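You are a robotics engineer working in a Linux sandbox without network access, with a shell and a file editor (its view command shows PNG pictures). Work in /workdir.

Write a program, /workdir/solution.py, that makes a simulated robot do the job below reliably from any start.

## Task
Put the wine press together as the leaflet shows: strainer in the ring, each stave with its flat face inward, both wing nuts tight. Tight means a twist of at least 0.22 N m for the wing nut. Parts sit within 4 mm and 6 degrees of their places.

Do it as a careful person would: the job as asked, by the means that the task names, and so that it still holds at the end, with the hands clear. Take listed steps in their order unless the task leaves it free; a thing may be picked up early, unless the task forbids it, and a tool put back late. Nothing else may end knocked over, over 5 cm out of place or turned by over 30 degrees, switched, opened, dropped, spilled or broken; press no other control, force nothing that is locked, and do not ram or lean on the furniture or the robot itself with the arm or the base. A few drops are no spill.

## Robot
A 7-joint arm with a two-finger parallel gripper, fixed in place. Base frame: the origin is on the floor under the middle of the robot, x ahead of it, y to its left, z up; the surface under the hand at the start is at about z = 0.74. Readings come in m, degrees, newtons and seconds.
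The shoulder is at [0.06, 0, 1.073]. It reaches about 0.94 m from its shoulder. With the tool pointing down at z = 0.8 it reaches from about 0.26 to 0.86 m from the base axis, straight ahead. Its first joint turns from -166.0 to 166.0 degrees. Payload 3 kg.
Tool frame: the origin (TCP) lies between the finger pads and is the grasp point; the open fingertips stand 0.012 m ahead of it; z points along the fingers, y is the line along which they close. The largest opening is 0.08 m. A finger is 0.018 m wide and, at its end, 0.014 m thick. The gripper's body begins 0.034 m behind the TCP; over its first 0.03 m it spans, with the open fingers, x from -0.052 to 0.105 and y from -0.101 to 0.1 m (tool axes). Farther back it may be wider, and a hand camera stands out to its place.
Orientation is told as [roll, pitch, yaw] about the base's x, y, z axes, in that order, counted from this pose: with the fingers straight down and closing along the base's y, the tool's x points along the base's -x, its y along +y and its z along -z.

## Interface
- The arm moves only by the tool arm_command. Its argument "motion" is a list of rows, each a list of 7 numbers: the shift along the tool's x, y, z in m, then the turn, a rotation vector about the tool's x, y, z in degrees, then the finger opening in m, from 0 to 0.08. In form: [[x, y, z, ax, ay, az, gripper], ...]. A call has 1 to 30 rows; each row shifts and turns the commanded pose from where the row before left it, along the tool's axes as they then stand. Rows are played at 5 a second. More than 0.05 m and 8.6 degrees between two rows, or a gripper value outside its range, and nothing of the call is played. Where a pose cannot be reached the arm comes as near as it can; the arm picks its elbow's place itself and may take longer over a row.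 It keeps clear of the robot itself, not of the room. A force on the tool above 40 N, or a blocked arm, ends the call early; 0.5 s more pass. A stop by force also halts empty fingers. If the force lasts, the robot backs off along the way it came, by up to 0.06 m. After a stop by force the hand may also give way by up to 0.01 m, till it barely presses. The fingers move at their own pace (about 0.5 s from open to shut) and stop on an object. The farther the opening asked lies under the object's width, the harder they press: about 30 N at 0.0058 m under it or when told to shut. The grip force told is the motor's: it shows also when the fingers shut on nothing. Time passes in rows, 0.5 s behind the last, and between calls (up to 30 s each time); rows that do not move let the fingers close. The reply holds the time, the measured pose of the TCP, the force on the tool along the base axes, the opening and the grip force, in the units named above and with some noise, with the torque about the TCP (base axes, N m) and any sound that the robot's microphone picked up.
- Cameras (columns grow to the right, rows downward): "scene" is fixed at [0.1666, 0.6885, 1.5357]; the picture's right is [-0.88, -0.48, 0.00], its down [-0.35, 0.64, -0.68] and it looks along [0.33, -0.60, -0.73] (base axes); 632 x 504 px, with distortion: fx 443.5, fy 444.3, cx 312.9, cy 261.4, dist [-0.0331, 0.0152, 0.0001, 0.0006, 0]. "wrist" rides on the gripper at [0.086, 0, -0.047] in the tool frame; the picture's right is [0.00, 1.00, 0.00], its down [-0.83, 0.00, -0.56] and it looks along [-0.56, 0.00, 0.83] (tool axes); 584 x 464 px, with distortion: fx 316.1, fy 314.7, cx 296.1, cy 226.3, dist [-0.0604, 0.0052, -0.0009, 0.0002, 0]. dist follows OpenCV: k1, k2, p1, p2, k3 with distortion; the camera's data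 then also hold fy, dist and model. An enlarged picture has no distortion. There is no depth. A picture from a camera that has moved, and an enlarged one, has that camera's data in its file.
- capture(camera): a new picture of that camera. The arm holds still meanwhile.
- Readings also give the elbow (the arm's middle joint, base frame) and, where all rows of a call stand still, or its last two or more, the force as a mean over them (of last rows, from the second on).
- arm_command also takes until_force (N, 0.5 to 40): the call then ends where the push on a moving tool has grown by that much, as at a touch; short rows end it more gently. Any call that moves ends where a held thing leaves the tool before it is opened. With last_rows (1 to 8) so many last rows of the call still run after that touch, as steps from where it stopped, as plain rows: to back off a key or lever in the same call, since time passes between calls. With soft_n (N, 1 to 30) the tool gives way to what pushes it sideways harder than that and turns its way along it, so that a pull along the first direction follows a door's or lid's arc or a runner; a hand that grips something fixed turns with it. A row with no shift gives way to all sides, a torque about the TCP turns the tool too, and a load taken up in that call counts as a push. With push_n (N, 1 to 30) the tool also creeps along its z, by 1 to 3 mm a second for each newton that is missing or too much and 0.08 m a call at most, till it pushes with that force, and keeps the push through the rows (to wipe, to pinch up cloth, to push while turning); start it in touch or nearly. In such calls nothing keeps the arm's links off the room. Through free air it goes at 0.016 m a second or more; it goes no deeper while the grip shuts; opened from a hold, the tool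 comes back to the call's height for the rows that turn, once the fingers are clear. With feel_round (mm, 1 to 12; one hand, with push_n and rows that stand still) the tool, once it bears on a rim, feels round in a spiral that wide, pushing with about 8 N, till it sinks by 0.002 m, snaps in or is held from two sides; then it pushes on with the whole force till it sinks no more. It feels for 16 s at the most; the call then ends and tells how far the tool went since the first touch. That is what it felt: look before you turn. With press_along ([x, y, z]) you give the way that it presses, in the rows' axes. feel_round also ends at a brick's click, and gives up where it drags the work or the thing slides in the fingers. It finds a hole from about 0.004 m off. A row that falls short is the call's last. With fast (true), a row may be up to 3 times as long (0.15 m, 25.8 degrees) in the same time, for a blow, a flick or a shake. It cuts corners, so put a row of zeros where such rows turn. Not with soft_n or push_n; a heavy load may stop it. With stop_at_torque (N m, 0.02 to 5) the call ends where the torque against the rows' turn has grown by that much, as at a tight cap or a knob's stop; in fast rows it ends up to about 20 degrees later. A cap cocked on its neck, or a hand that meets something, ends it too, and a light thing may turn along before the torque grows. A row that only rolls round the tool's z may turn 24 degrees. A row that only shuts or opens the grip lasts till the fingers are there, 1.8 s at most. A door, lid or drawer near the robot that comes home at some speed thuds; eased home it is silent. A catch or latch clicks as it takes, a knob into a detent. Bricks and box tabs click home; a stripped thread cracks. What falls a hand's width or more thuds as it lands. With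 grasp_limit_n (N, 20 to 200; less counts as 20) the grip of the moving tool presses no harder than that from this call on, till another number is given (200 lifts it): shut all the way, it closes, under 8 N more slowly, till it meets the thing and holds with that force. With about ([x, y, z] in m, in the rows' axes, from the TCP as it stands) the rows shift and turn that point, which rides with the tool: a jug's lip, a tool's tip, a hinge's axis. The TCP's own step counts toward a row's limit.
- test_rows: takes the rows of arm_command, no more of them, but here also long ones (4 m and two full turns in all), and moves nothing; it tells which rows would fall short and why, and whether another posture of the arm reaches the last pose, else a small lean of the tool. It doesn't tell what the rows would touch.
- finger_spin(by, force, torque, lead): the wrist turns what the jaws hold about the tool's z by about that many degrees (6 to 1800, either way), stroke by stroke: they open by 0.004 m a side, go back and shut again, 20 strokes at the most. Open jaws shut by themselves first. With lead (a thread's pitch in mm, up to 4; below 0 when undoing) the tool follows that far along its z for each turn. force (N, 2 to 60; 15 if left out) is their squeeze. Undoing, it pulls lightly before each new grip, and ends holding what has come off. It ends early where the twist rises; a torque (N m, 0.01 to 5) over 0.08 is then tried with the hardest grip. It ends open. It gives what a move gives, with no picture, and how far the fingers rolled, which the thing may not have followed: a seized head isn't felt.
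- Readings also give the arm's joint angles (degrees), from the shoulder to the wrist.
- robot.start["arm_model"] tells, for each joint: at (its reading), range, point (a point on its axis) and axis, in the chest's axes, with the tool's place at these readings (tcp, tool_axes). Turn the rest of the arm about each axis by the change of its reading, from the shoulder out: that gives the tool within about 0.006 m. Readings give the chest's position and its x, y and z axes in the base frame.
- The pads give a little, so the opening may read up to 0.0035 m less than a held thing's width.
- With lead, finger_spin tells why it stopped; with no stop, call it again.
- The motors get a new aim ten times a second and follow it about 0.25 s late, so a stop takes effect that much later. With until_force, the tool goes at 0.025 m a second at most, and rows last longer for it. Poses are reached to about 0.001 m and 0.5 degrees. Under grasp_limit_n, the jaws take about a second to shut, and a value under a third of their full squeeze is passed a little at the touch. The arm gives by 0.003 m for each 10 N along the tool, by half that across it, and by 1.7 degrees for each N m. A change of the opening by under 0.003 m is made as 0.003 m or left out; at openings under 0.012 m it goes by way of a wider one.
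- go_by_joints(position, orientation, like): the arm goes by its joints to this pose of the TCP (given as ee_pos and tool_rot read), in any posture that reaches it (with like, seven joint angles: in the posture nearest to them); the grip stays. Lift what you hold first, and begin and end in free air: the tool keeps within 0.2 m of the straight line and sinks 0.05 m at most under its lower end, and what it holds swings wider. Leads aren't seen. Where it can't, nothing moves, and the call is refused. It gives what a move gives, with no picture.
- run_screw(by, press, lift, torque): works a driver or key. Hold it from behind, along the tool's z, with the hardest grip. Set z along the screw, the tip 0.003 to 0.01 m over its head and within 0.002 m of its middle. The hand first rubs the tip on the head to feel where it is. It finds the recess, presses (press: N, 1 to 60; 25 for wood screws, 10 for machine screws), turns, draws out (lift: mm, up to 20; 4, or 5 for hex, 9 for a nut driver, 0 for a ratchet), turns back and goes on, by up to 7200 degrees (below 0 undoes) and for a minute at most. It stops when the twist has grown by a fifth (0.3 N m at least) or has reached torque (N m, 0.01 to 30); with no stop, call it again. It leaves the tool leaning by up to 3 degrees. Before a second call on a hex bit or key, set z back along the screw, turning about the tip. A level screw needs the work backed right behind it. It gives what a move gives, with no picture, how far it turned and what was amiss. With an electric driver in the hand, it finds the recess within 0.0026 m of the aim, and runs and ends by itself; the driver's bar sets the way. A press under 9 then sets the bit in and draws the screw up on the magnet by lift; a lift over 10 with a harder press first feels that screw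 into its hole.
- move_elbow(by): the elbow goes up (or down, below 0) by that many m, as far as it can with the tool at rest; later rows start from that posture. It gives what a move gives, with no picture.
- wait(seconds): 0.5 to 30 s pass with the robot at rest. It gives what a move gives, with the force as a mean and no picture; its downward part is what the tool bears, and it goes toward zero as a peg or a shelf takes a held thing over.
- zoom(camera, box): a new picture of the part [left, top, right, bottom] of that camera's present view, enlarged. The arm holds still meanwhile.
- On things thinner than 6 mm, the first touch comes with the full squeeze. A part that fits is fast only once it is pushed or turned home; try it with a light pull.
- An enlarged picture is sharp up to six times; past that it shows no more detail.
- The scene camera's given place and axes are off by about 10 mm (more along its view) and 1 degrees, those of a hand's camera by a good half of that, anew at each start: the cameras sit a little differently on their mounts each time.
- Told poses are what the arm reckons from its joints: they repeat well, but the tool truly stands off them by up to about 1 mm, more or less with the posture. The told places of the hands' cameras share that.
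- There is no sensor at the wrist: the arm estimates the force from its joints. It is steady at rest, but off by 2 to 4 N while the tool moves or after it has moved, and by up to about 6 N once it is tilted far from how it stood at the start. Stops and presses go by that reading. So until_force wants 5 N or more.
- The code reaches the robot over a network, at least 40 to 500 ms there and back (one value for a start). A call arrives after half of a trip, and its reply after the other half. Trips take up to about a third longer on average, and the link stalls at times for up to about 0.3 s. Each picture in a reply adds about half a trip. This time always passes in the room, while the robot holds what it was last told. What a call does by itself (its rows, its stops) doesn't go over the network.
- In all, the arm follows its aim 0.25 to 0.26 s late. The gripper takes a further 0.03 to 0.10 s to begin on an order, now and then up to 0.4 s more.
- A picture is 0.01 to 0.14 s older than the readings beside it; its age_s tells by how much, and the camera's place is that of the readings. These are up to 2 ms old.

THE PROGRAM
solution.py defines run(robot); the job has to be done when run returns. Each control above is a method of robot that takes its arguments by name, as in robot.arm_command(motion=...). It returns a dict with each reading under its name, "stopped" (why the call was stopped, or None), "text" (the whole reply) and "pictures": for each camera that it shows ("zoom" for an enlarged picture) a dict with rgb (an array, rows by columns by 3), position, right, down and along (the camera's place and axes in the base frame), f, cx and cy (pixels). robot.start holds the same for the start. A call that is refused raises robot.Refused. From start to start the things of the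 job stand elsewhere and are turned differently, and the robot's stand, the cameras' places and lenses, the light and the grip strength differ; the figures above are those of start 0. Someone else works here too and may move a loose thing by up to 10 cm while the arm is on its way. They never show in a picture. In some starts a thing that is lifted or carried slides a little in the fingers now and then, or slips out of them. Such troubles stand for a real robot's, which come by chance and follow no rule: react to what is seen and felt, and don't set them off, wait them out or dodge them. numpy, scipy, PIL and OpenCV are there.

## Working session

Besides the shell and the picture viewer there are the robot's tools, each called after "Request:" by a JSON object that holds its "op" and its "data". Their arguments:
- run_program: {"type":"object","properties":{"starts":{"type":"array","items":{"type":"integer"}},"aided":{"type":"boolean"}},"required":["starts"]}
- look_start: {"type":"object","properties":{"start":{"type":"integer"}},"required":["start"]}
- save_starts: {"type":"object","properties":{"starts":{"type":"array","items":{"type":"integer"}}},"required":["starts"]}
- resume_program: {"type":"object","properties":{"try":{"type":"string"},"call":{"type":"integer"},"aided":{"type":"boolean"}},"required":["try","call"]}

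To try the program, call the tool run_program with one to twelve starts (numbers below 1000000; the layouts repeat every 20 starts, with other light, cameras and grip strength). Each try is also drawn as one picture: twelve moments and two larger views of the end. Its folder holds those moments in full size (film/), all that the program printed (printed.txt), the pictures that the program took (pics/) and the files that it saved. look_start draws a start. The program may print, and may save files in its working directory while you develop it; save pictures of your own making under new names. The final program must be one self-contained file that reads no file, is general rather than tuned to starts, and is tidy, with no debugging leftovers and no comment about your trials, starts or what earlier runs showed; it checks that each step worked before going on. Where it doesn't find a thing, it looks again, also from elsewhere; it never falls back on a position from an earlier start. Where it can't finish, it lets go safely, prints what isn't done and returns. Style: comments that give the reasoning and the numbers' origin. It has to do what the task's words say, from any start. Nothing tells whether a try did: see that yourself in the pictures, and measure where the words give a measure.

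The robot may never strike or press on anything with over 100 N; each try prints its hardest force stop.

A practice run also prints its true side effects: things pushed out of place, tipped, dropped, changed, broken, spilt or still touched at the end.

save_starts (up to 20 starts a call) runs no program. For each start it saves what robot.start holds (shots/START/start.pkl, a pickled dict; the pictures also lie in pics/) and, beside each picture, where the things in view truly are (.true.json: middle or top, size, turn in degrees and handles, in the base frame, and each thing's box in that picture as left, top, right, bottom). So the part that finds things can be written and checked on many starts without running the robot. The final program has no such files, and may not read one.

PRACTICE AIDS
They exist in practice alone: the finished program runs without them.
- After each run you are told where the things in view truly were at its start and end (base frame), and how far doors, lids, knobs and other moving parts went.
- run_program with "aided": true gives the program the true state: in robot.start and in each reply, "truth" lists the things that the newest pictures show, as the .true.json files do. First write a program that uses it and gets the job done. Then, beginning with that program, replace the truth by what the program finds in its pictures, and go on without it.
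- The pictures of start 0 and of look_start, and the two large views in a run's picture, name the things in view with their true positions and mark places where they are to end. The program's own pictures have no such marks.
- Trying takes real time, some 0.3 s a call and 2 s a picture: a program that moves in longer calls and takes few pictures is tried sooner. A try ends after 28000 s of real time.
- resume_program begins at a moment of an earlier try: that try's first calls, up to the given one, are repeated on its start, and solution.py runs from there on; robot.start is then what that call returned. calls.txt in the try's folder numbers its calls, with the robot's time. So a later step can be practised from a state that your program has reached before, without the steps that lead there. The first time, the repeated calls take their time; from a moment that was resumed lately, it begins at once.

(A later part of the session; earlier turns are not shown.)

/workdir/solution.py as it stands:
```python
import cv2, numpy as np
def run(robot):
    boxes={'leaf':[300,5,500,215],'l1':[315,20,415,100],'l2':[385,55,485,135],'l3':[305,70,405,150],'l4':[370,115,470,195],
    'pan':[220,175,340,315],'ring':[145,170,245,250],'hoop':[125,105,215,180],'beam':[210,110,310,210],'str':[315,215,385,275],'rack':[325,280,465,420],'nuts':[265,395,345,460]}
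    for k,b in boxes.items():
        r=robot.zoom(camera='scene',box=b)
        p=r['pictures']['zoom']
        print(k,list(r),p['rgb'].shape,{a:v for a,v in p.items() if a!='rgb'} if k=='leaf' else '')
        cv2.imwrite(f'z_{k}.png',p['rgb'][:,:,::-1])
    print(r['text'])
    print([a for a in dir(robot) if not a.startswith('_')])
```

Request:
{"op": "run_program", "data": {"starts": [11]}}

```text
start 11: the program ran to its end; ended at 2 s after 12 calls; force stops 0; side effects: none; picture: runs/003_start11/film.png
truly, at the start (base frame, m): press pan middle [0.335, 0.39, 0.838], turned 132.0 degrees; stave ring middle [0.084, 0.487, 0.75], turned -53.0 degrees; round strainer middle [0.472, 0.5, 0.756], turned -40.0 degrees; oak stave middle [0.523, 0.258, 0.798], turned -119.0 degrees; oak stave middle [0.572, 0.231, 0.798], turned -119.0 degrees; oak stave middle [0.621, 0.204, 0.798], turned -119.0 degrees; oak stave middle [0.67, 0.177, 0.798], turned -119.0 degrees; oak stave middle [0.548, 0.303, 0.798], turned -119.0 degrees; oak stave middle [0.597, 0.276, 0.798], turned -119.0 degrees; oak stave middle [0.646, 0.249, 0.798], turned -119.0 degrees; oak stave middle [0.695, 0.223, 0.798], turned -119.0 degrees; oak stave middle [0.573, 0.349, 0.798], turned -119.0 degrees; oak stave middle [0.622, 0.322, 0.798], turned -119.0 degrees; oak stave middle [0.671, 0.295, 0.798], turned -119.0 degrees; oak stave middle [0.72, 0.268, 0.798], turned -119.0 degrees; basket hoop middle [-0.059, 0.661, 0.749], turned -144.0 degrees
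truly, at the end (base frame, m): press pan middle [0.335, 0.39, 0.838], turned 132.0 degrees; stave ring middle [0.084, 0.487, 0.75], turned -53.0 degrees; round strainer middle [0.472, 0.5, 0.756], turned -40.0 degrees; oak stave middle [0.523, 0.258, 0.798], turned -119.0 degrees; oak stave middle [0.572, 0.231, 0.798], turned -119.0 degrees; oak stave middle [0.621, 0.204, 0.798], turned -119.0 degrees; oak stave middle [0.67, 0.177, 0.798], turned -119.0 degrees; oak stave middle [0.548, 0.303, 0.798], turned -119.0 degrees; oak stave middle [0.597, 0.276, 0.798], turned -119.0 degrees; oak stave middle [0.646, 0.249, 0.798], turned -119.0 degrees; oak stave middle [0.695, 0.223, 0.798], turned -119.0 degrees; oak stave middle [0.573, 0.349, 0.798], turned -119.0 degrees; oak stave middle [0.622, 0.322, 0.798], turned -119.0 degrees; oak stave middle [0.671, 0.295, 0.798], turned -119.0 degrees; oak stave middle [0.72, 0.268, 0.798], turned -119.0 degrees; basket hoop middle [-0.059, 0.661, 0.749], turned -144.0 degrees
leaf ['stopped', 'text', '2.37 times; it has an f, cx and cy of its own', 'pictures'] (504, 632, 3) {'position': array([ 0.5194, -0.0791,  1.7327]), 'right': array([0.9562, 0.2927, 0.    ]), 'down': array([ 0.2581, -0.8432, -0.4716]), 'along': array([-0.1381,  0.451 , -0.8818]), 'f': 1160.3, 'cx': 107.1, 'cy': 614.3, 'age_s': 0.046}
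l1 ['stopped', 'text', '6.20 times; it has an f, cx and cy of its own', 'pictures'] (504, 632, 3) 
l2 ['stopped', 'text', '6.20 times; it has an f, cx and cy of its own', 'pictures'] (504, 632, 3) 
l3 ['stopped', 'text', '6.24 times; it has an f, cx and cy of its own', 'pictures'] (504, 632, 3) 
l4 ['stopped', 'text', '6.25 times; it has an f, cx and cy of its own', 'pictures'] (504, 632, 3) 
pan ['stopped', 'text', '3.60 times; it has an f, cx and cy of its own', 'pictures'] (504, 632, 3) 
ring ['stopped', 'text', '6.27 times; it has an f, cx and cy of its own', 'pictures'] (504, 632, 3) 
hoop ['stopped', 'text', '6.64 times; it has an f, cx and cy of its own', 'pictures'] (504, 632, 3) 
beam ['stopped', 'text', '5.02 times; it has an f, cx and cy of its own', 'pictures'] (504, 632, 3) 
str ['stopped', 'text', '8.41 times; it has an f, cx and cy of its own', 'pictures'] (504, 632, 3) 
rack ['stopped', 'text', '3.58 times; it has an f, cx and cy of its own', 'pictures'] (504, 632, 3) 
nuts ['stopped', 'text', '7.68 times; it has an f, cx and cy of its own', 'pictures'] (504, 632, 3) 
7.68 times; it has an f, cx and cy of its own
['Refused', 'start']
```

```bash
cd /workdir; ls runs/003_start11; cat > mont.py <<'E'
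import sys,cv2,numpy as np
def mont(files,out,cols=2,size=None,label=False):
    ims=[cv2.imread(f) if isinstance(f,str) else f for f in files]
    if size is None: size=(ims[0].shape[1],ims[0].shape[0])
    ims=[cv2.resize(i,size,interpolation=cv2.INTER_AREA if i.shape[1]>size[0] else cv2.INTER_CUBIC) for i in ims]
    if label:
        for i,f in zip(ims,files):
            if isinstance(f,str): cv2.putText(i,f.split('/')[-1][:-4],(3,14),0,.5,(0,255,255),1)
    while len(ims)%cols: ims.append(ims[0]*0)
    cv2.imwrite(out,np.vstack([np.hstack(ims[i:i+cols]) for i in range(0,len(ims),cols)]),[1,92])
if __name__=='__main__':
    out=sys.argv[1]; cols=int(sys.argv[2]); w=int(sys.argv[3]); fs=sys.argv[4:]
    h,w0=cv2.imread(fs[0]).shape[:2]
    mont(fs,out,cols,(w,int(h*w/w0)) if w else None,True)
E
D=$(dirname $(find runs/003_start11 . -name z_l1.png | head -1)); echo $D; python3 mont.py v/a.jpg 2 0 $D/z_l[1-4].png; python3 mont.py v/b.jpg 3 0 $D/z_{pan,ring,beam,str,rack,nuts}.png
```

```text
calls.txt
film
film.png
pics
printed.txt
solution.py
z_beam.png
z_hoop.png
z_l1.png
z_l2.png
z_l3.png
z_l4.png
z_leaf.png
z_nuts.png
z_pan.png
z_rack.png
z_ring.png
z_str.png
runs/003_start11
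```

View /workdir/v/a.jpg

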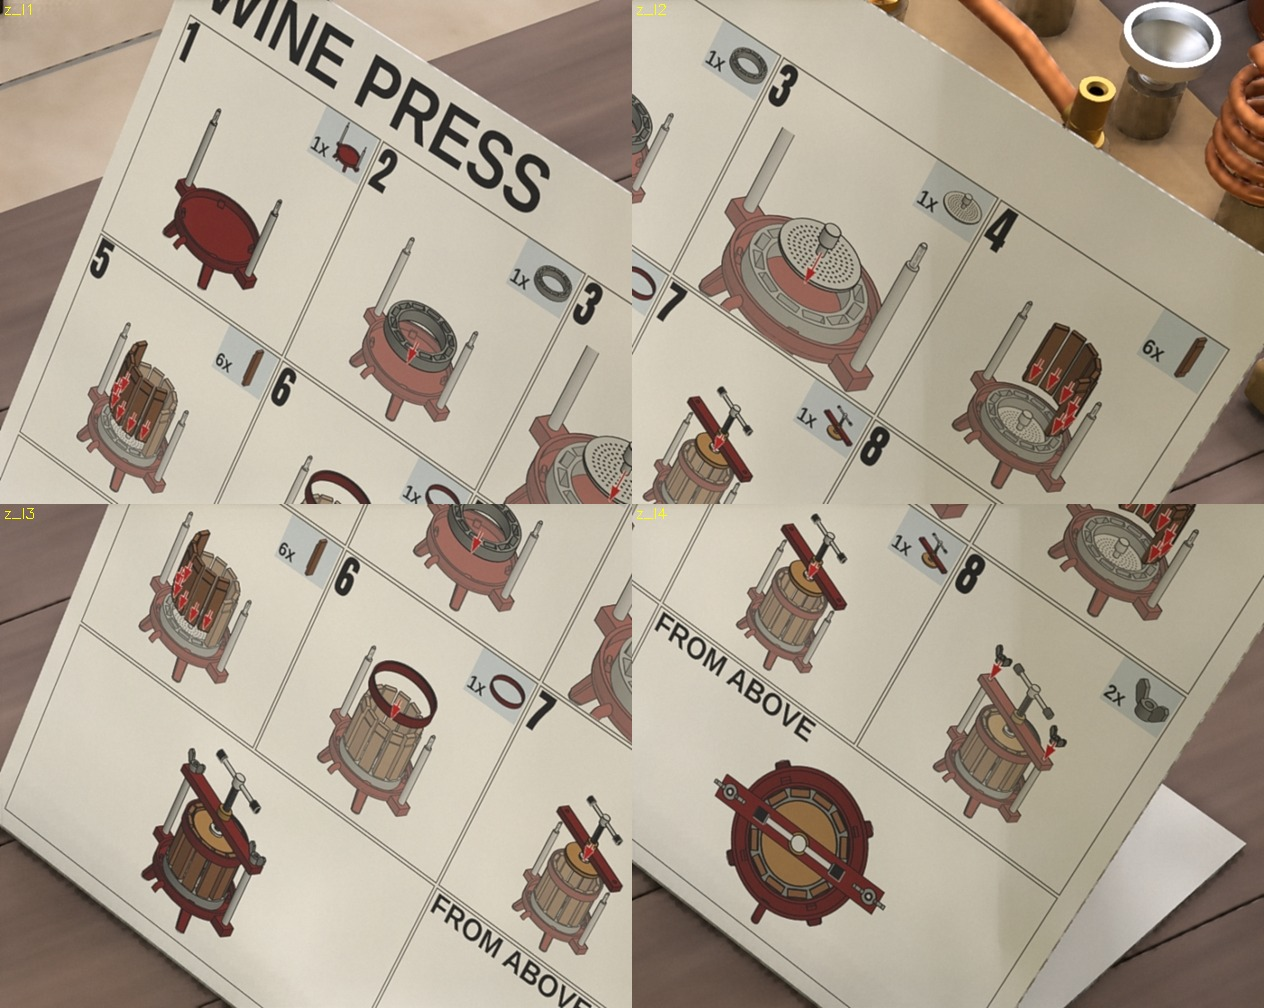

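View /workdir/v/b.jpg

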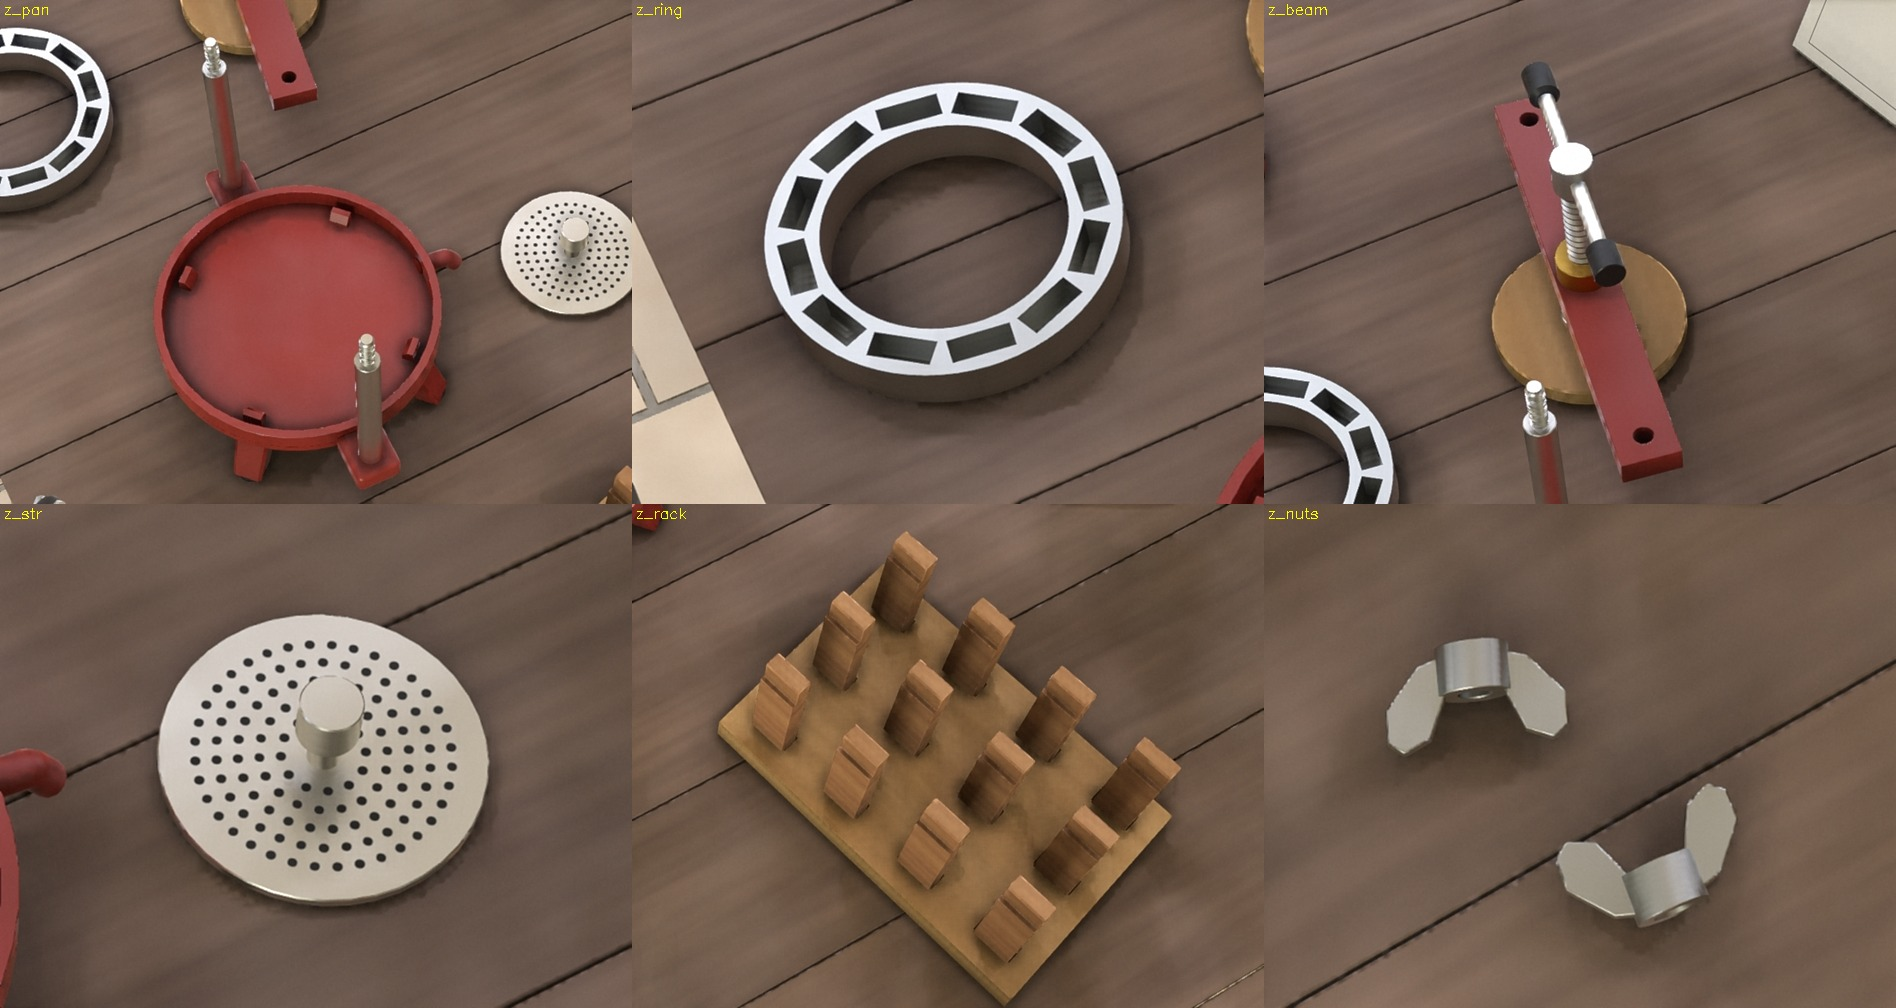

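```bash
cd /workdir; mkdir -p dev; cat > dev/base0.py <<'E'
import cv2, numpy as np, pickle, time
from scipy.spatial.transform import Rotation as Rot
R0=np.diag([-1.,1,-1])
def Rz(a): return Rot.from_euler('z',a,degrees=True).as_matrix()
def Ry(a): return Rot.from_euler('y',a,degrees=True).as_matrix()
def Rx(a): return Rot.from_euler('x',a,degrees=True).as_matrix()
def down(yaw,pitch=0): return Rz(yaw)@Ry(pitch)@R0
class Arm:
    def __init__(s,robot):
        s.r=robot; s.take(robot.start); s.g=0.08
        w=robot.start['pictures']['wrist']
        C=np.stack([w['right'],w['down'],w['along']],1)
        s.Rm=s.R.T@C; s.tm=s.R.T@(w['position']-s.p)
    def take(s,r):
        s.last=r
        s.p=np.array(r['ee_pos']); s.R=Rot.from_euler('xyz',r['tool_rot'],degrees=True).as_matrix()@R0
        s.q=np.array(r['joint angles'])
    def rows(s,p0,Ra,p1,Rb,step=0.045,turn=8):
        rv=Rot.from_matrix(Ra.T@Rb).as_rotvec(degrees=True)
        n=int(max(1,np.ceil(np.linalg.norm(p1-p0)/step),np.ceil(np.linalg.norm(rv)/turn)))
        out=[];R=Ra
        for i in range(n):
            out.append(list(R.T@(p1-p0)/n)+list(rv/n)+[s.g])
            R=R@Rot.from_rotvec(rv/n,degrees=True).as_matrix()
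        return out
    def go(s,p,R=None,step=0.045,**kw):
        rows=s.rows(s.p,s.R,np.array(p,float),s.R if R is None else R,step)
        for i in range(0,len(rows),30):
            r=s.r.arm_command(motion=[[float(x) for x in w] for w in rows[i:i+30]],**kw); s.take(r)
            if r['stopped']: print('STOP',r['stopped']); break
        return r
    def view(s,target,yaw,pitch,dist):
        R=down(yaw,pitch)
        c=np.array(target)-R@s.Rm[:,2]*dist
        return s.go(c-R@s.tm,R)
E
cat dev/base0.py - > solution.py <<'E'
def run(robot):
    a=Arm(robot); t0=time.time()
    print(a.Rm,a.tm)
    shots=[]
    def snap(name,zooms=(2,)):
        r=robot.capture(camera='wrist')
        shots.append((name,a.p,a.R,r['pictures']['wrist']))
        for z in zooms:
            w,h=292/z,232/z
            r=robot.zoom(camera='wrist',box=[int(292-w),int(228-h),int(292+w),int(228+h)])
            shots.append((name+f'_z{z}',a.p,a.R,r['pictures']['zoom']))
            cv2.imwrite(f'{name}_z{z}.png',r['pictures']['zoom']['rgb'][:,:,::-1])
    sc=robot.start['pictures']['scene']
    def bp(u,v,z):
        d=sc['along']+sc['right']*(u-sc['cx'])/sc['f']+sc['down']*(v-sc['cy'])/sc['f']
        return sc['position']+d*(z-sc['position'][2])/d[2]
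    T={'pan':([.335,.39,.80],.36,(1.5,)),'ring':([.084,.487,.75],.25,(2,)),'hoop':([-.059,.661,.75],.25,(2,)),'beam':(bp(263,168,.79),.36,(1.5,)),
       'str':([.472,.5,.75],.25,(2.5,)),'rack':([.622,.263,.83],.25,(1.5,4)),'nut':(bp(290,420,.745),.2,(5,))}
    for k,(c,d,zs) in T.items():
        az=np.degrees(np.arctan2(c[1],c[0]))
        for i,(dy,pt) in enumerate([(0,25),(90,0),(-60,-15)]):
            if k=='beam' and i==2: dy=-20
            a.go([a.p[0],a.p[1],1.1],down(np.degrees(np.arctan2(a.p[1],a.p[0]))+20))
            R=down(az+dy,pt); p=np.array(c)-R@a.Rm[:,2]*d-R@a.tm
            a.go([p[0],p[1],1.1],R)
            if k in('pan','beam') and p[2]<1.0: p=p-R@a.Rm[:,2]*(1.0-p[2])/-(R@a.Rm[:,2])[2]
            r=a.go(p,R)
            print(k,i,(a.p-p).round(4),a.q,list(r.get('pictures',{})),r['time'],round(time.time()-t0))
            snap(f'{k}{i}',zs)
    print(r['text'])
    pickle.dump(shots,open('shots.pkl','wb'))
E
```

```text
(no output)
```

Request:
{"op": "run_program", "data": {"starts": [11], "aided": true}}

```text
start 11: the program ran to its end; ended at 137 s after 108 calls; force stops 0; side effects: none; picture: runs/004_start11/film.png
truly, at the start (base frame, m): press pan middle [0.335, 0.39, 0.838], turned 132.0 degrees; stave ring middle [0.084, 0.487, 0.75], turned -53.0 degrees; round strainer middle [0.472, 0.5, 0.756], turned -40.0 degrees; oak stave middle [0.523, 0.258, 0.798], turned -119.0 degrees; oak stave middle [0.572, 0.231, 0.798], turned -119.0 degrees; oak stave middle [0.621, 0.204, 0.798], turned -119.0 degrees; oak stave middle [0.67, 0.177, 0.798], turned -119.0 degrees; oak stave middle [0.548, 0.303, 0.798], turned -119.0 degrees; oak stave middle [0.597, 0.276, 0.798], turned -119.0 degrees; oak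 stave middle [0.646, 0.249, 0.798], turned -119.0 degrees; oak stave middle [0.695, 0.223, 0.798], turned -119.0 degrees; oak stave middle [0.573, 0.349, 0.798], turned -119.0 degrees; oak stave middle [0.622, 0.322, 0.798], turned -119.0 degrees; oak stave middle [0.671, 0.295, 0.798], turned -119.0 degrees; oak stave middle [0.72, 0.268, 0.798], turned -119.0 degrees; basket hoop middle [-0.059, 0.661, 0.749], turned -144.0 degrees
truly, at the end (base frame, m): press pan middle [0.335, 0.39, 0.838], turned 132.0 degrees; stave ring middle [0.084, 0.487, 0.75], turned -53.0 degrees; round strainer middle [0.472, 0.5, 0.756], turned -40.0 degrees; oak stave middle [0.523, 0.258, 0.798], turned -119.0 degrees; oak stave middle [0.572, 0.231, 0.798], turned -119.0 degrees; oak stave middle [0.621, 0.204, 0.798], turned -119.0 degrees; oak stave middle [0.67, 0.177, 0.798], turned -119.0 degrees; oak stave middle [0.548, 0.303, 0.798], turned -119.0 degrees; oak stave middle [0.597, 0.276, 0.798], turned -119.0 degrees; oak stave middle [0.646, 0.249, 0.798], turned -119.0 degrees; oak stave middle [0.695, 0.223, 0.798], turned -119.0 degrees; oak stave middle [0.573, 0.349, 0.798], turned -119.0 degrees; oak stave middle [0.622, 0.322, 0.798], turned -119.0 degrees; oak stave middle [0.671, 0.295, 0.798], turned -119.0 degrees; oak stave middle [0.72, 0.268, 0.798], turned -119.0 degrees; basket hoop middle [-0.059, 0.661, 0.749], turned -144.0 degrees
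[[-8.000e-04 -8.269e-01 -5.623e-01]
 [ 1.000e+00 -2.000e-04 -1.000e-03]
 [ 7.000e-04 -5.623e-01  8.269e-01]] [ 0.0865 -0.0007 -0.0482]
pan 0 [ 0.0005 -0.0002  0.0006] [ 32.    3.8  22.6 110.8   0.8  90.7   5.4] [] 4.8 2
pan 1 [ 0.0002 -0.0007 -0.0001] [ 34.5 -10.3   6.1 133.6   1.3  56.7 -99.4] [] 10.0 6
pan 2 [0.0001 0.0005 0.0007] [ 23.7 -25.9  56.6 144.4   8.6  50.4  82.8] [] 16.5 10
ring 0 [-0.002   0.0001  0.0005] [ 54.3  22.   34.1 115.   -8.5  72.   13.5] [] 23.0 15
ring 1 [-0.     -0.0003 -0.0003] [ 52.7   5.   27.8 140.5  -4.   35.2 -86.3] [] 29.0 18
ring 2 [-0.0014 -0.0003  0.0002] [ 51.9   6.   47.7 144.7 -35.6  33.8 109.3] [] 36.8 23
hoop 0 [0.0005 0.0005 0.0005] [ 86.7  57.5  25.   53.2 -16.8  97.4  11.5] [] 44.1 28
hoop 1 [-0.0005  0.0004  0.0006] [ 62.8  37.9  38.4  98.  -27.9  53.8 -72.9] [] 50.0 32
hoop 2 [-0.0018  0.0002  0.0004] [ 89.7  29.7  22.5 108.5 -36.6  45.4 100.2] [] 57.3 36
beam 0 [0.0012 0.0001 0.0003] [ 58.4  36.2  29.8  69.2 -12.1 103.4  13.1] [] 63.7 40
beam 1 [ 0.0001 -0.0004 -0.0002] [ 33.1  18.2  39.  103.9 -12.8  62.1 -87.2] [] 68.8 43
beam 2 [-0.0004  0.0002  0.0004] [ 43.9 -17.3  47.1 147.2   6.8  33.   31.8] [] 75.1 46
str 0 [-0.0003  0.0009  0.0011] [43.9 48.6  9.8 65.6 -4.9 91.6  6.2] [] 82.1 50
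str 1 [-0.0011  0.0015 -0.0006] [ 29.5  28.9  17.9 104.9 -11.5  47.9 -83.3] [] 88.1 54
str 2 [-0.0009 -0.0002  0.0001] [ 55.3  23.8   5.6 115.8 -26.8  39.1  94.2] [] 95.2 57
rack 0 [-0.0002  0.0007  0.0006] [21.1 37.5  5.5 72.3 -2.2 95.4  3.6] [] 102.7 61
rack 1 [0.0002 0.0008 0.0002] [  8.3  17.4  12.8 108.4  -4.8  54.6 -89.6] [] 108.4 65
rack 2 [-0.0001  0.0005  0.0006] [ 26.7  11.5   9.7 121.1 -22.8  45.2  89.1] [] 115.5 69
nut 0 [-0.0018 -0.0018  0.    ] [  6.3   9.8   5.3 138.5  -0.6  57.2   1.8] [] 122.5 73
nut 1 [-0.0013 -0.0013 -0.001 ] [ 24.5  -3.6 -17.4 161.4  -3.5  22.4 -89.6] [] 129.3 78
nut 2 [-0.001   0.0013  0.0005] [-38.9  -9.7  62.9 166.7 -23.4  14.7  96.1] [] 136.9 82
time: 136.9
ee_pos: [0.3886, 0.1213, 0.852]
tool_rot: [-0.1, -15.1, -49.6]
contact_force: [0.0, -0.1, -0.4]
ft_torque: [-0.02, -0.23, 0.04]
gripper_width: 0.0799
finger_force: 0.1
joint angles: [-38.9, -9.7, 62.9, 166.7, -23.4, 14.7, 96.1]
elbow: [0.0931, 0.0671, 1.3909]
joints allow a turn about the tool's z of: [90.0, -320.0]
chest position: [-0.0001, 0.0003, 1.0731]
chest axes: [[1.0, 0.0001, 0.0001], [-0.0001, 1.0, -0.0002], [-0.0001, 0.0002, 1.0]]
```

```bash
cd /workdir; D=runs/004_start11; python3 mont.py v/a.jpg 3 0 $D/{pan,beam,hoop}[012]_z*.png; python3 mont.py v/b.jpg 3 0 $D/rack[012]_z1.5.png $D/rack[012]_z4.png $D/nut*.png; head -5 $D/calls.txt
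```

```text
1 1.2 s arm_command
2 3.9 s arm_command
3 4.8 s arm_command
4 4.8 s capture
5 5.0 s zoom
```

View /workdir/v/a.jpg

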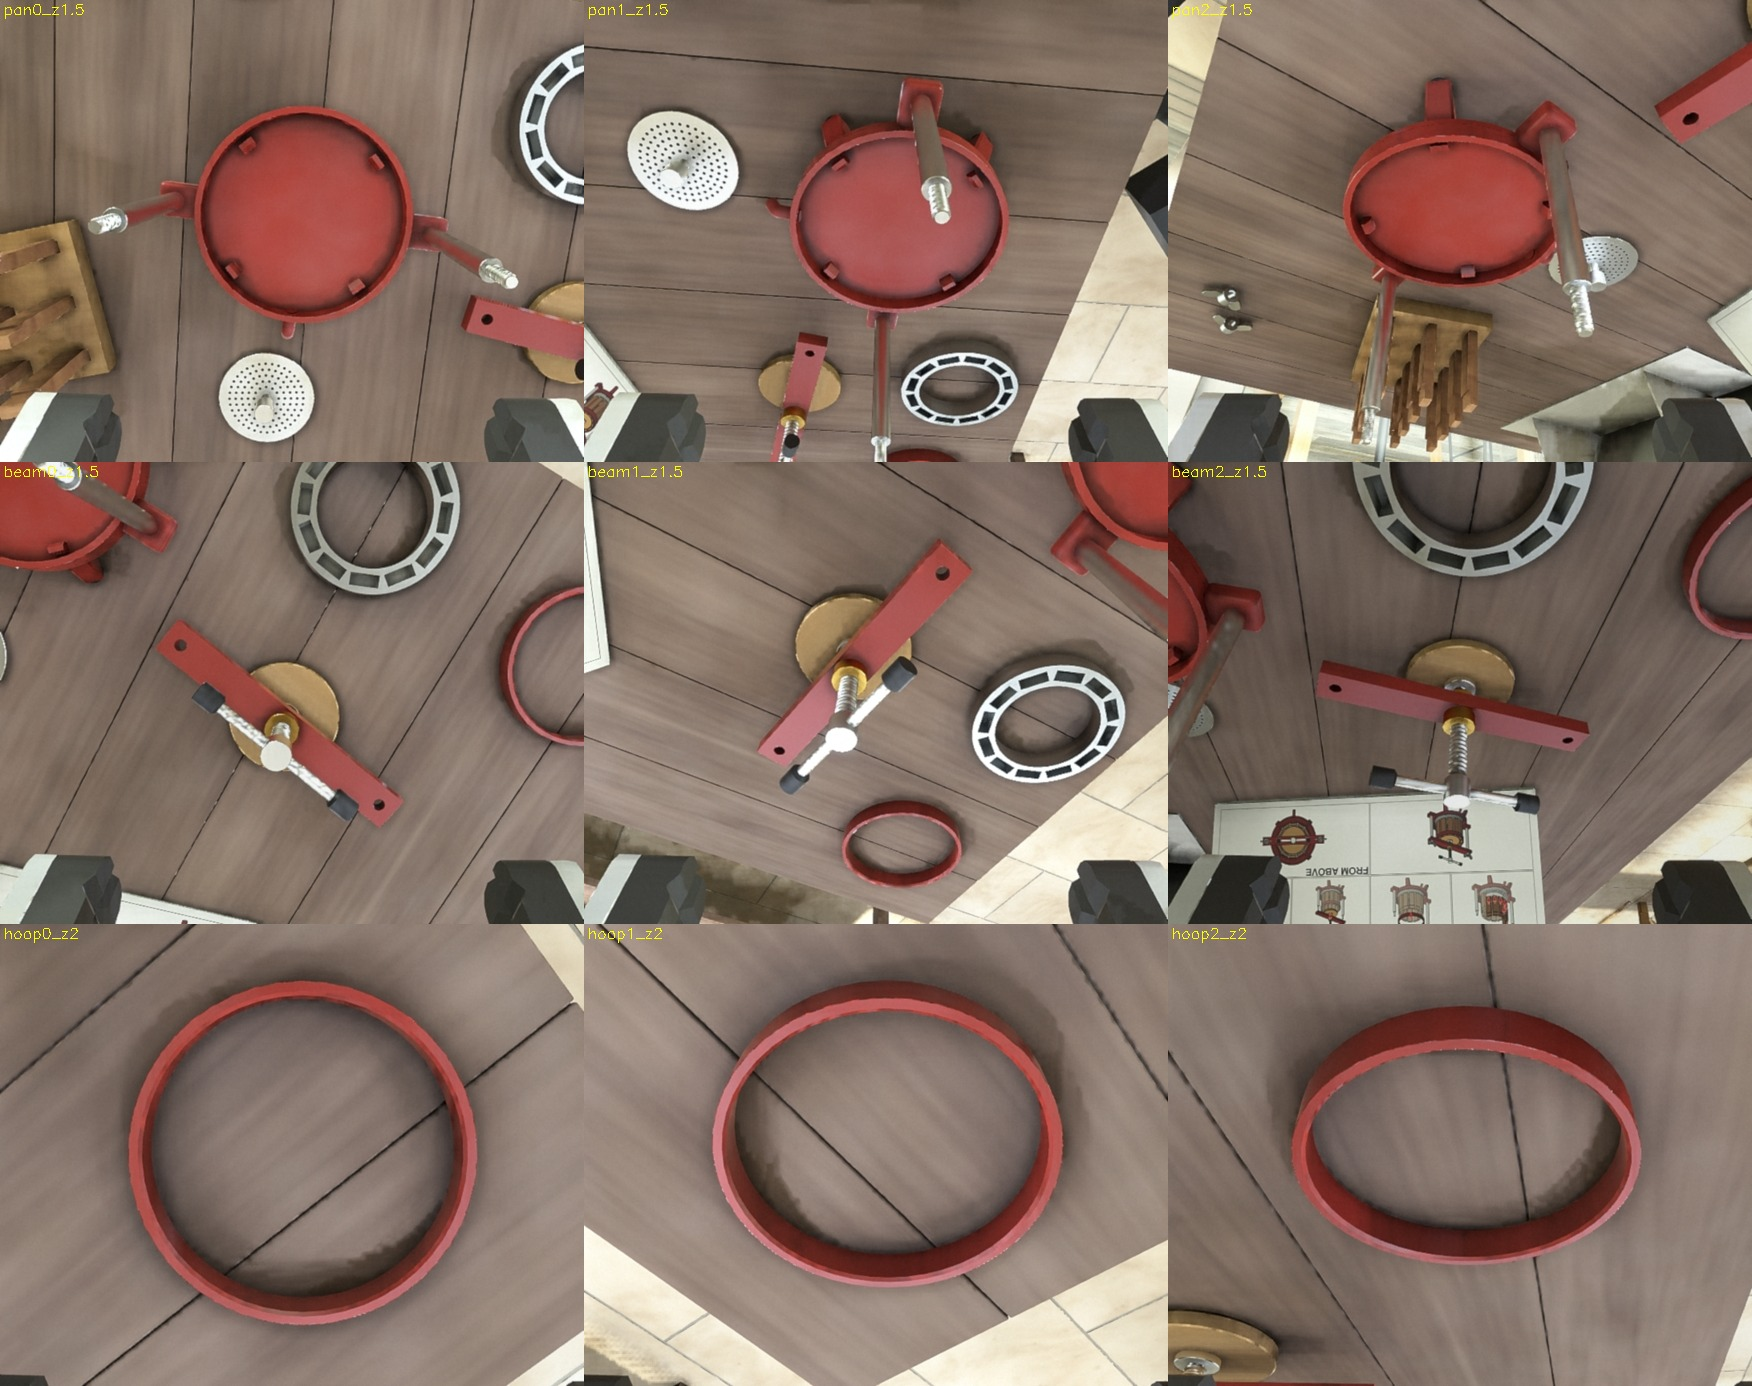

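View /workdir/v/b.jpg

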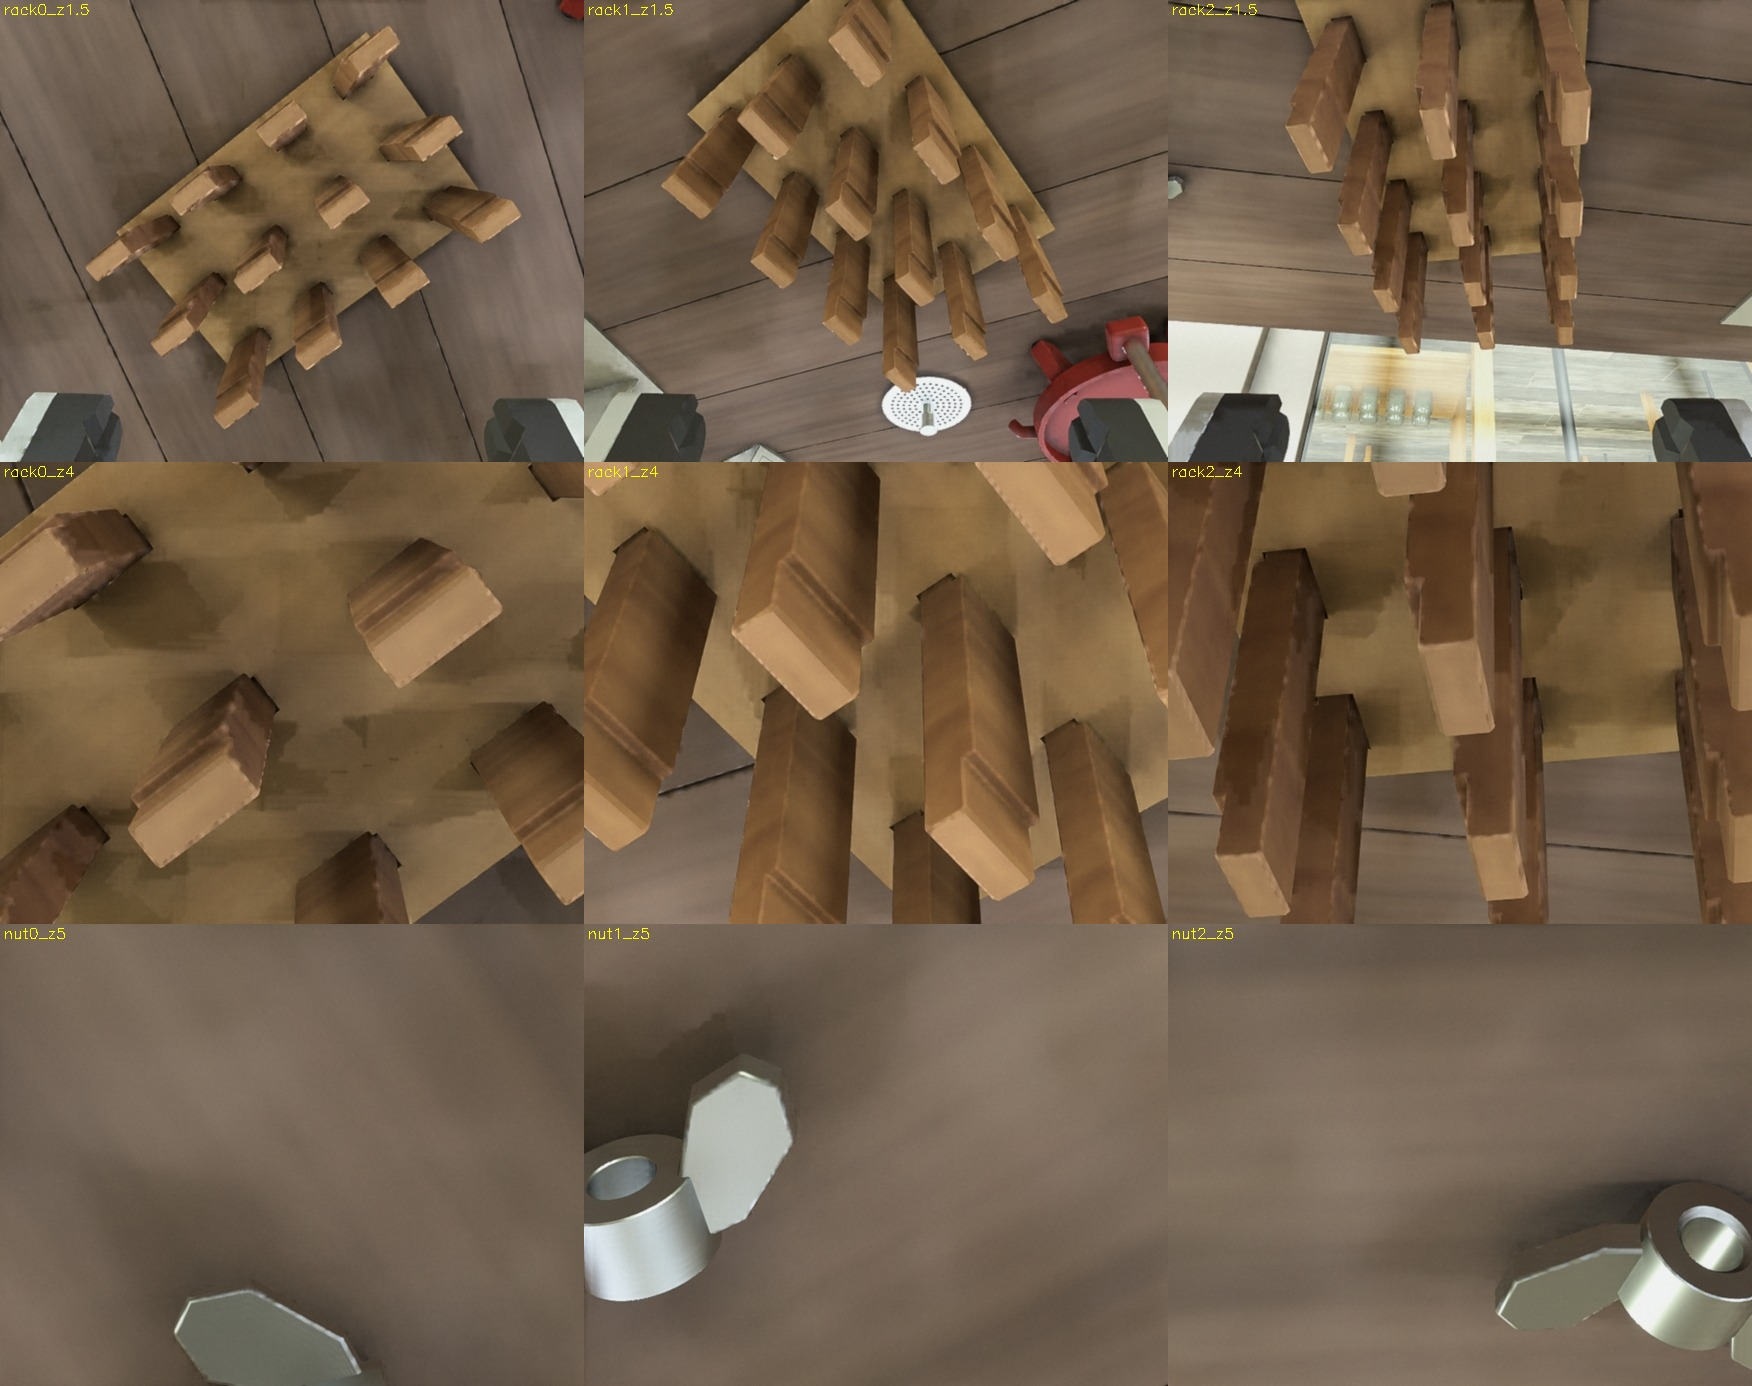

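```bash
cd /workdir; D=runs/004_start11; python3 mont.py v/a.jpg 3 0 $D/{ring,str}[012]_z*.png; python3 -c "
import pickle,numpy as np
from scipy.spatial.transform import Rotation as Rot
np.set_printoptions(precision=4,suppress=True,linewidth=200)
S=pickle.load(open('$D/shots.pkl','rb'))
for n,p,R,w in S[:14]:
    C=np.stack([w['right'],w['down'],w['along']],1)
    print(n,R.T@(w['position']-p),Rot.from_matrix(R.T@C).as_euler('zyx',degrees=True),w['f'],w['cx'],w['cy'],w.get('fy'),w.get('dist'),w['age_s'])
for i in range(0,20,3):
    s=pickle.load(open(f'shots/{i}/start.pkl','rb'));w=s['pictures']['wrist'];R=Rot.from_euler('xyz',s['tool_rot'],degrees=True).as_matrix()@np.diag([-1,1,-1.])
    C=np.stack([w['right'],w['down'],w['along']],1)
    print(i,R.T@(w['position']-s['ee_pos']),Rot.from_matrix(R.T@C).as_euler('zyx',degrees=True),w['f'],w['cx'],w['cy'],w.get('fy'),w.get('dist'))
"
```

```text
pan0 [ 0.087   0.0004 -0.047 ] [ 89.9867 -34.1698   0.0436] 316.1 296.1 226.3 314.7 [-0.0604  0.0052 -0.0009  0.0002  0.    ] 0.027
pan0_z1.5 [ 0.087   0.0003 -0.0471] [ 90.002  -34.214    0.0465] 451.9 299.2 228.5 None None 0.053
pan1 [ 0.0856  0.0009 -0.048 ] [ 90.0885 -34.205   -0.0059] 316.1 296.1 226.3 314.7 [-0.0604  0.0052 -0.0009  0.0002  0.    ] 0.035
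pan1_z1.5 [ 0.0856  0.001  -0.048 ] [ 90.0983 -34.2037   0.0046] 451.9 299.2 228.5 None None 0.042
pan2 [ 0.0864 -0.0005 -0.0482] [ 90.0644 -34.2828   0.0779] 316.1 296.1 226.3 314.7 [-0.0604  0.0052 -0.0009  0.0002  0.    ] 0.043
pan2_z1.5 [ 0.0866 -0.0005 -0.0481] [ 90.0407 -34.2637   0.0529] 451.9 299.2 228.5 None None 0.036
ring0 [ 0.0866  0.0003 -0.0474] [ 90.0573 -34.1881  -0.0701] 316.1 296.1 226.3 314.7 [-0.0604  0.0052 -0.0009  0.0002  0.    ] 0.05
ring0_z2 [ 0.0865  0.0008 -0.0474] [ 90.0435 -34.245   -0.0937] 612.8 300.3 227.1 None None 0.033
ring1 [ 0.0852  0.0006 -0.0475] [ 90.0912 -34.2435   0.0268] 316.1 296.1 226.3 314.7 [-0.0604  0.0052 -0.0009  0.0002  0.    ] 0.041
ring1_z2 [ 0.0852  0.0007 -0.0476] [ 90.0794 -34.2443   0.0307] 612.8 300.3 227.1 None None 0.047
ring2 [ 0.0872 -0.0005 -0.0482] [ 90.0789 -34.1582   0.1115] 316.1 296.1 226.3 314.7 [-0.0604  0.0052 -0.0009  0.0002  0.    ] 0.03
ring2_z2 [ 0.0871 -0.0006 -0.0481] [ 90.0798 -34.1517   0.1038] 612.8 300.3 227.1 None None 0.037
hoop0 [ 0.0866  0.0011 -0.047 ] [ 90.0717 -34.0966   0.0728] 316.1 296.1 226.3 314.7 [-0.0604  0.0052 -0.0009  0.0002  0.    ] 0.033
hoop0_z2 [ 0.0867  0.0011 -0.0473] [ 90.0666 -34.149    0.0689] 612.8 300.3 227.1 None None 0.047
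0 [ 0.0849  0.0008 -0.0479] [ 89.9576 -34.2255  -0.1003] 316.1 296.1 226.3 314.7 [-0.0604  0.0052 -0.0009  0.0002  0.    ]
3 [ 0.085   0.0005 -0.0478] [ 90.0431 -34.2115   0.0598] 316.1 296.1 226.3 314.7 [-0.0604  0.0052 -0.0009  0.0002  0.    ]
6 [ 0.0847 -0.0003 -0.0479] [ 89.9478 -34.1175  -0.0574] 316.1 296.1 226.3 314.7 [-0.0604  0.0052 -0.0009  0.0002  0.    ]
9 [ 0.0867 -0.0002 -0.0477] [ 89.9233 -34.2701  -0.0549] 316.1 296.1 226.3 314.7 [-0.0604  0.0052 -0.0009  0.0002  0.    ]
12 [ 0.0866  0.001  -0.048 ] [ 90.1082 -34.1907   0.0523] 316.1 296.1 226.3 314.7 [-0.0604  0.0052 -0.0009  0.0002  0.    ]
15 [ 0.0857 -0.0014 -0.048 ] [ 90.0193 -34.2002   0.0628] 316.1 296.1 226.3 314.7 [-0.0604  0.0052 -0.0009  0.0002  0.    ]
18 [ 0.0867 -0.0004 -0.0477] [ 89.9836 -34.1588   0.0191] 316.1 296.1 226.3 314.7 [-0.0604  0.0052 -0.0009  0.0002  0.    ]
```

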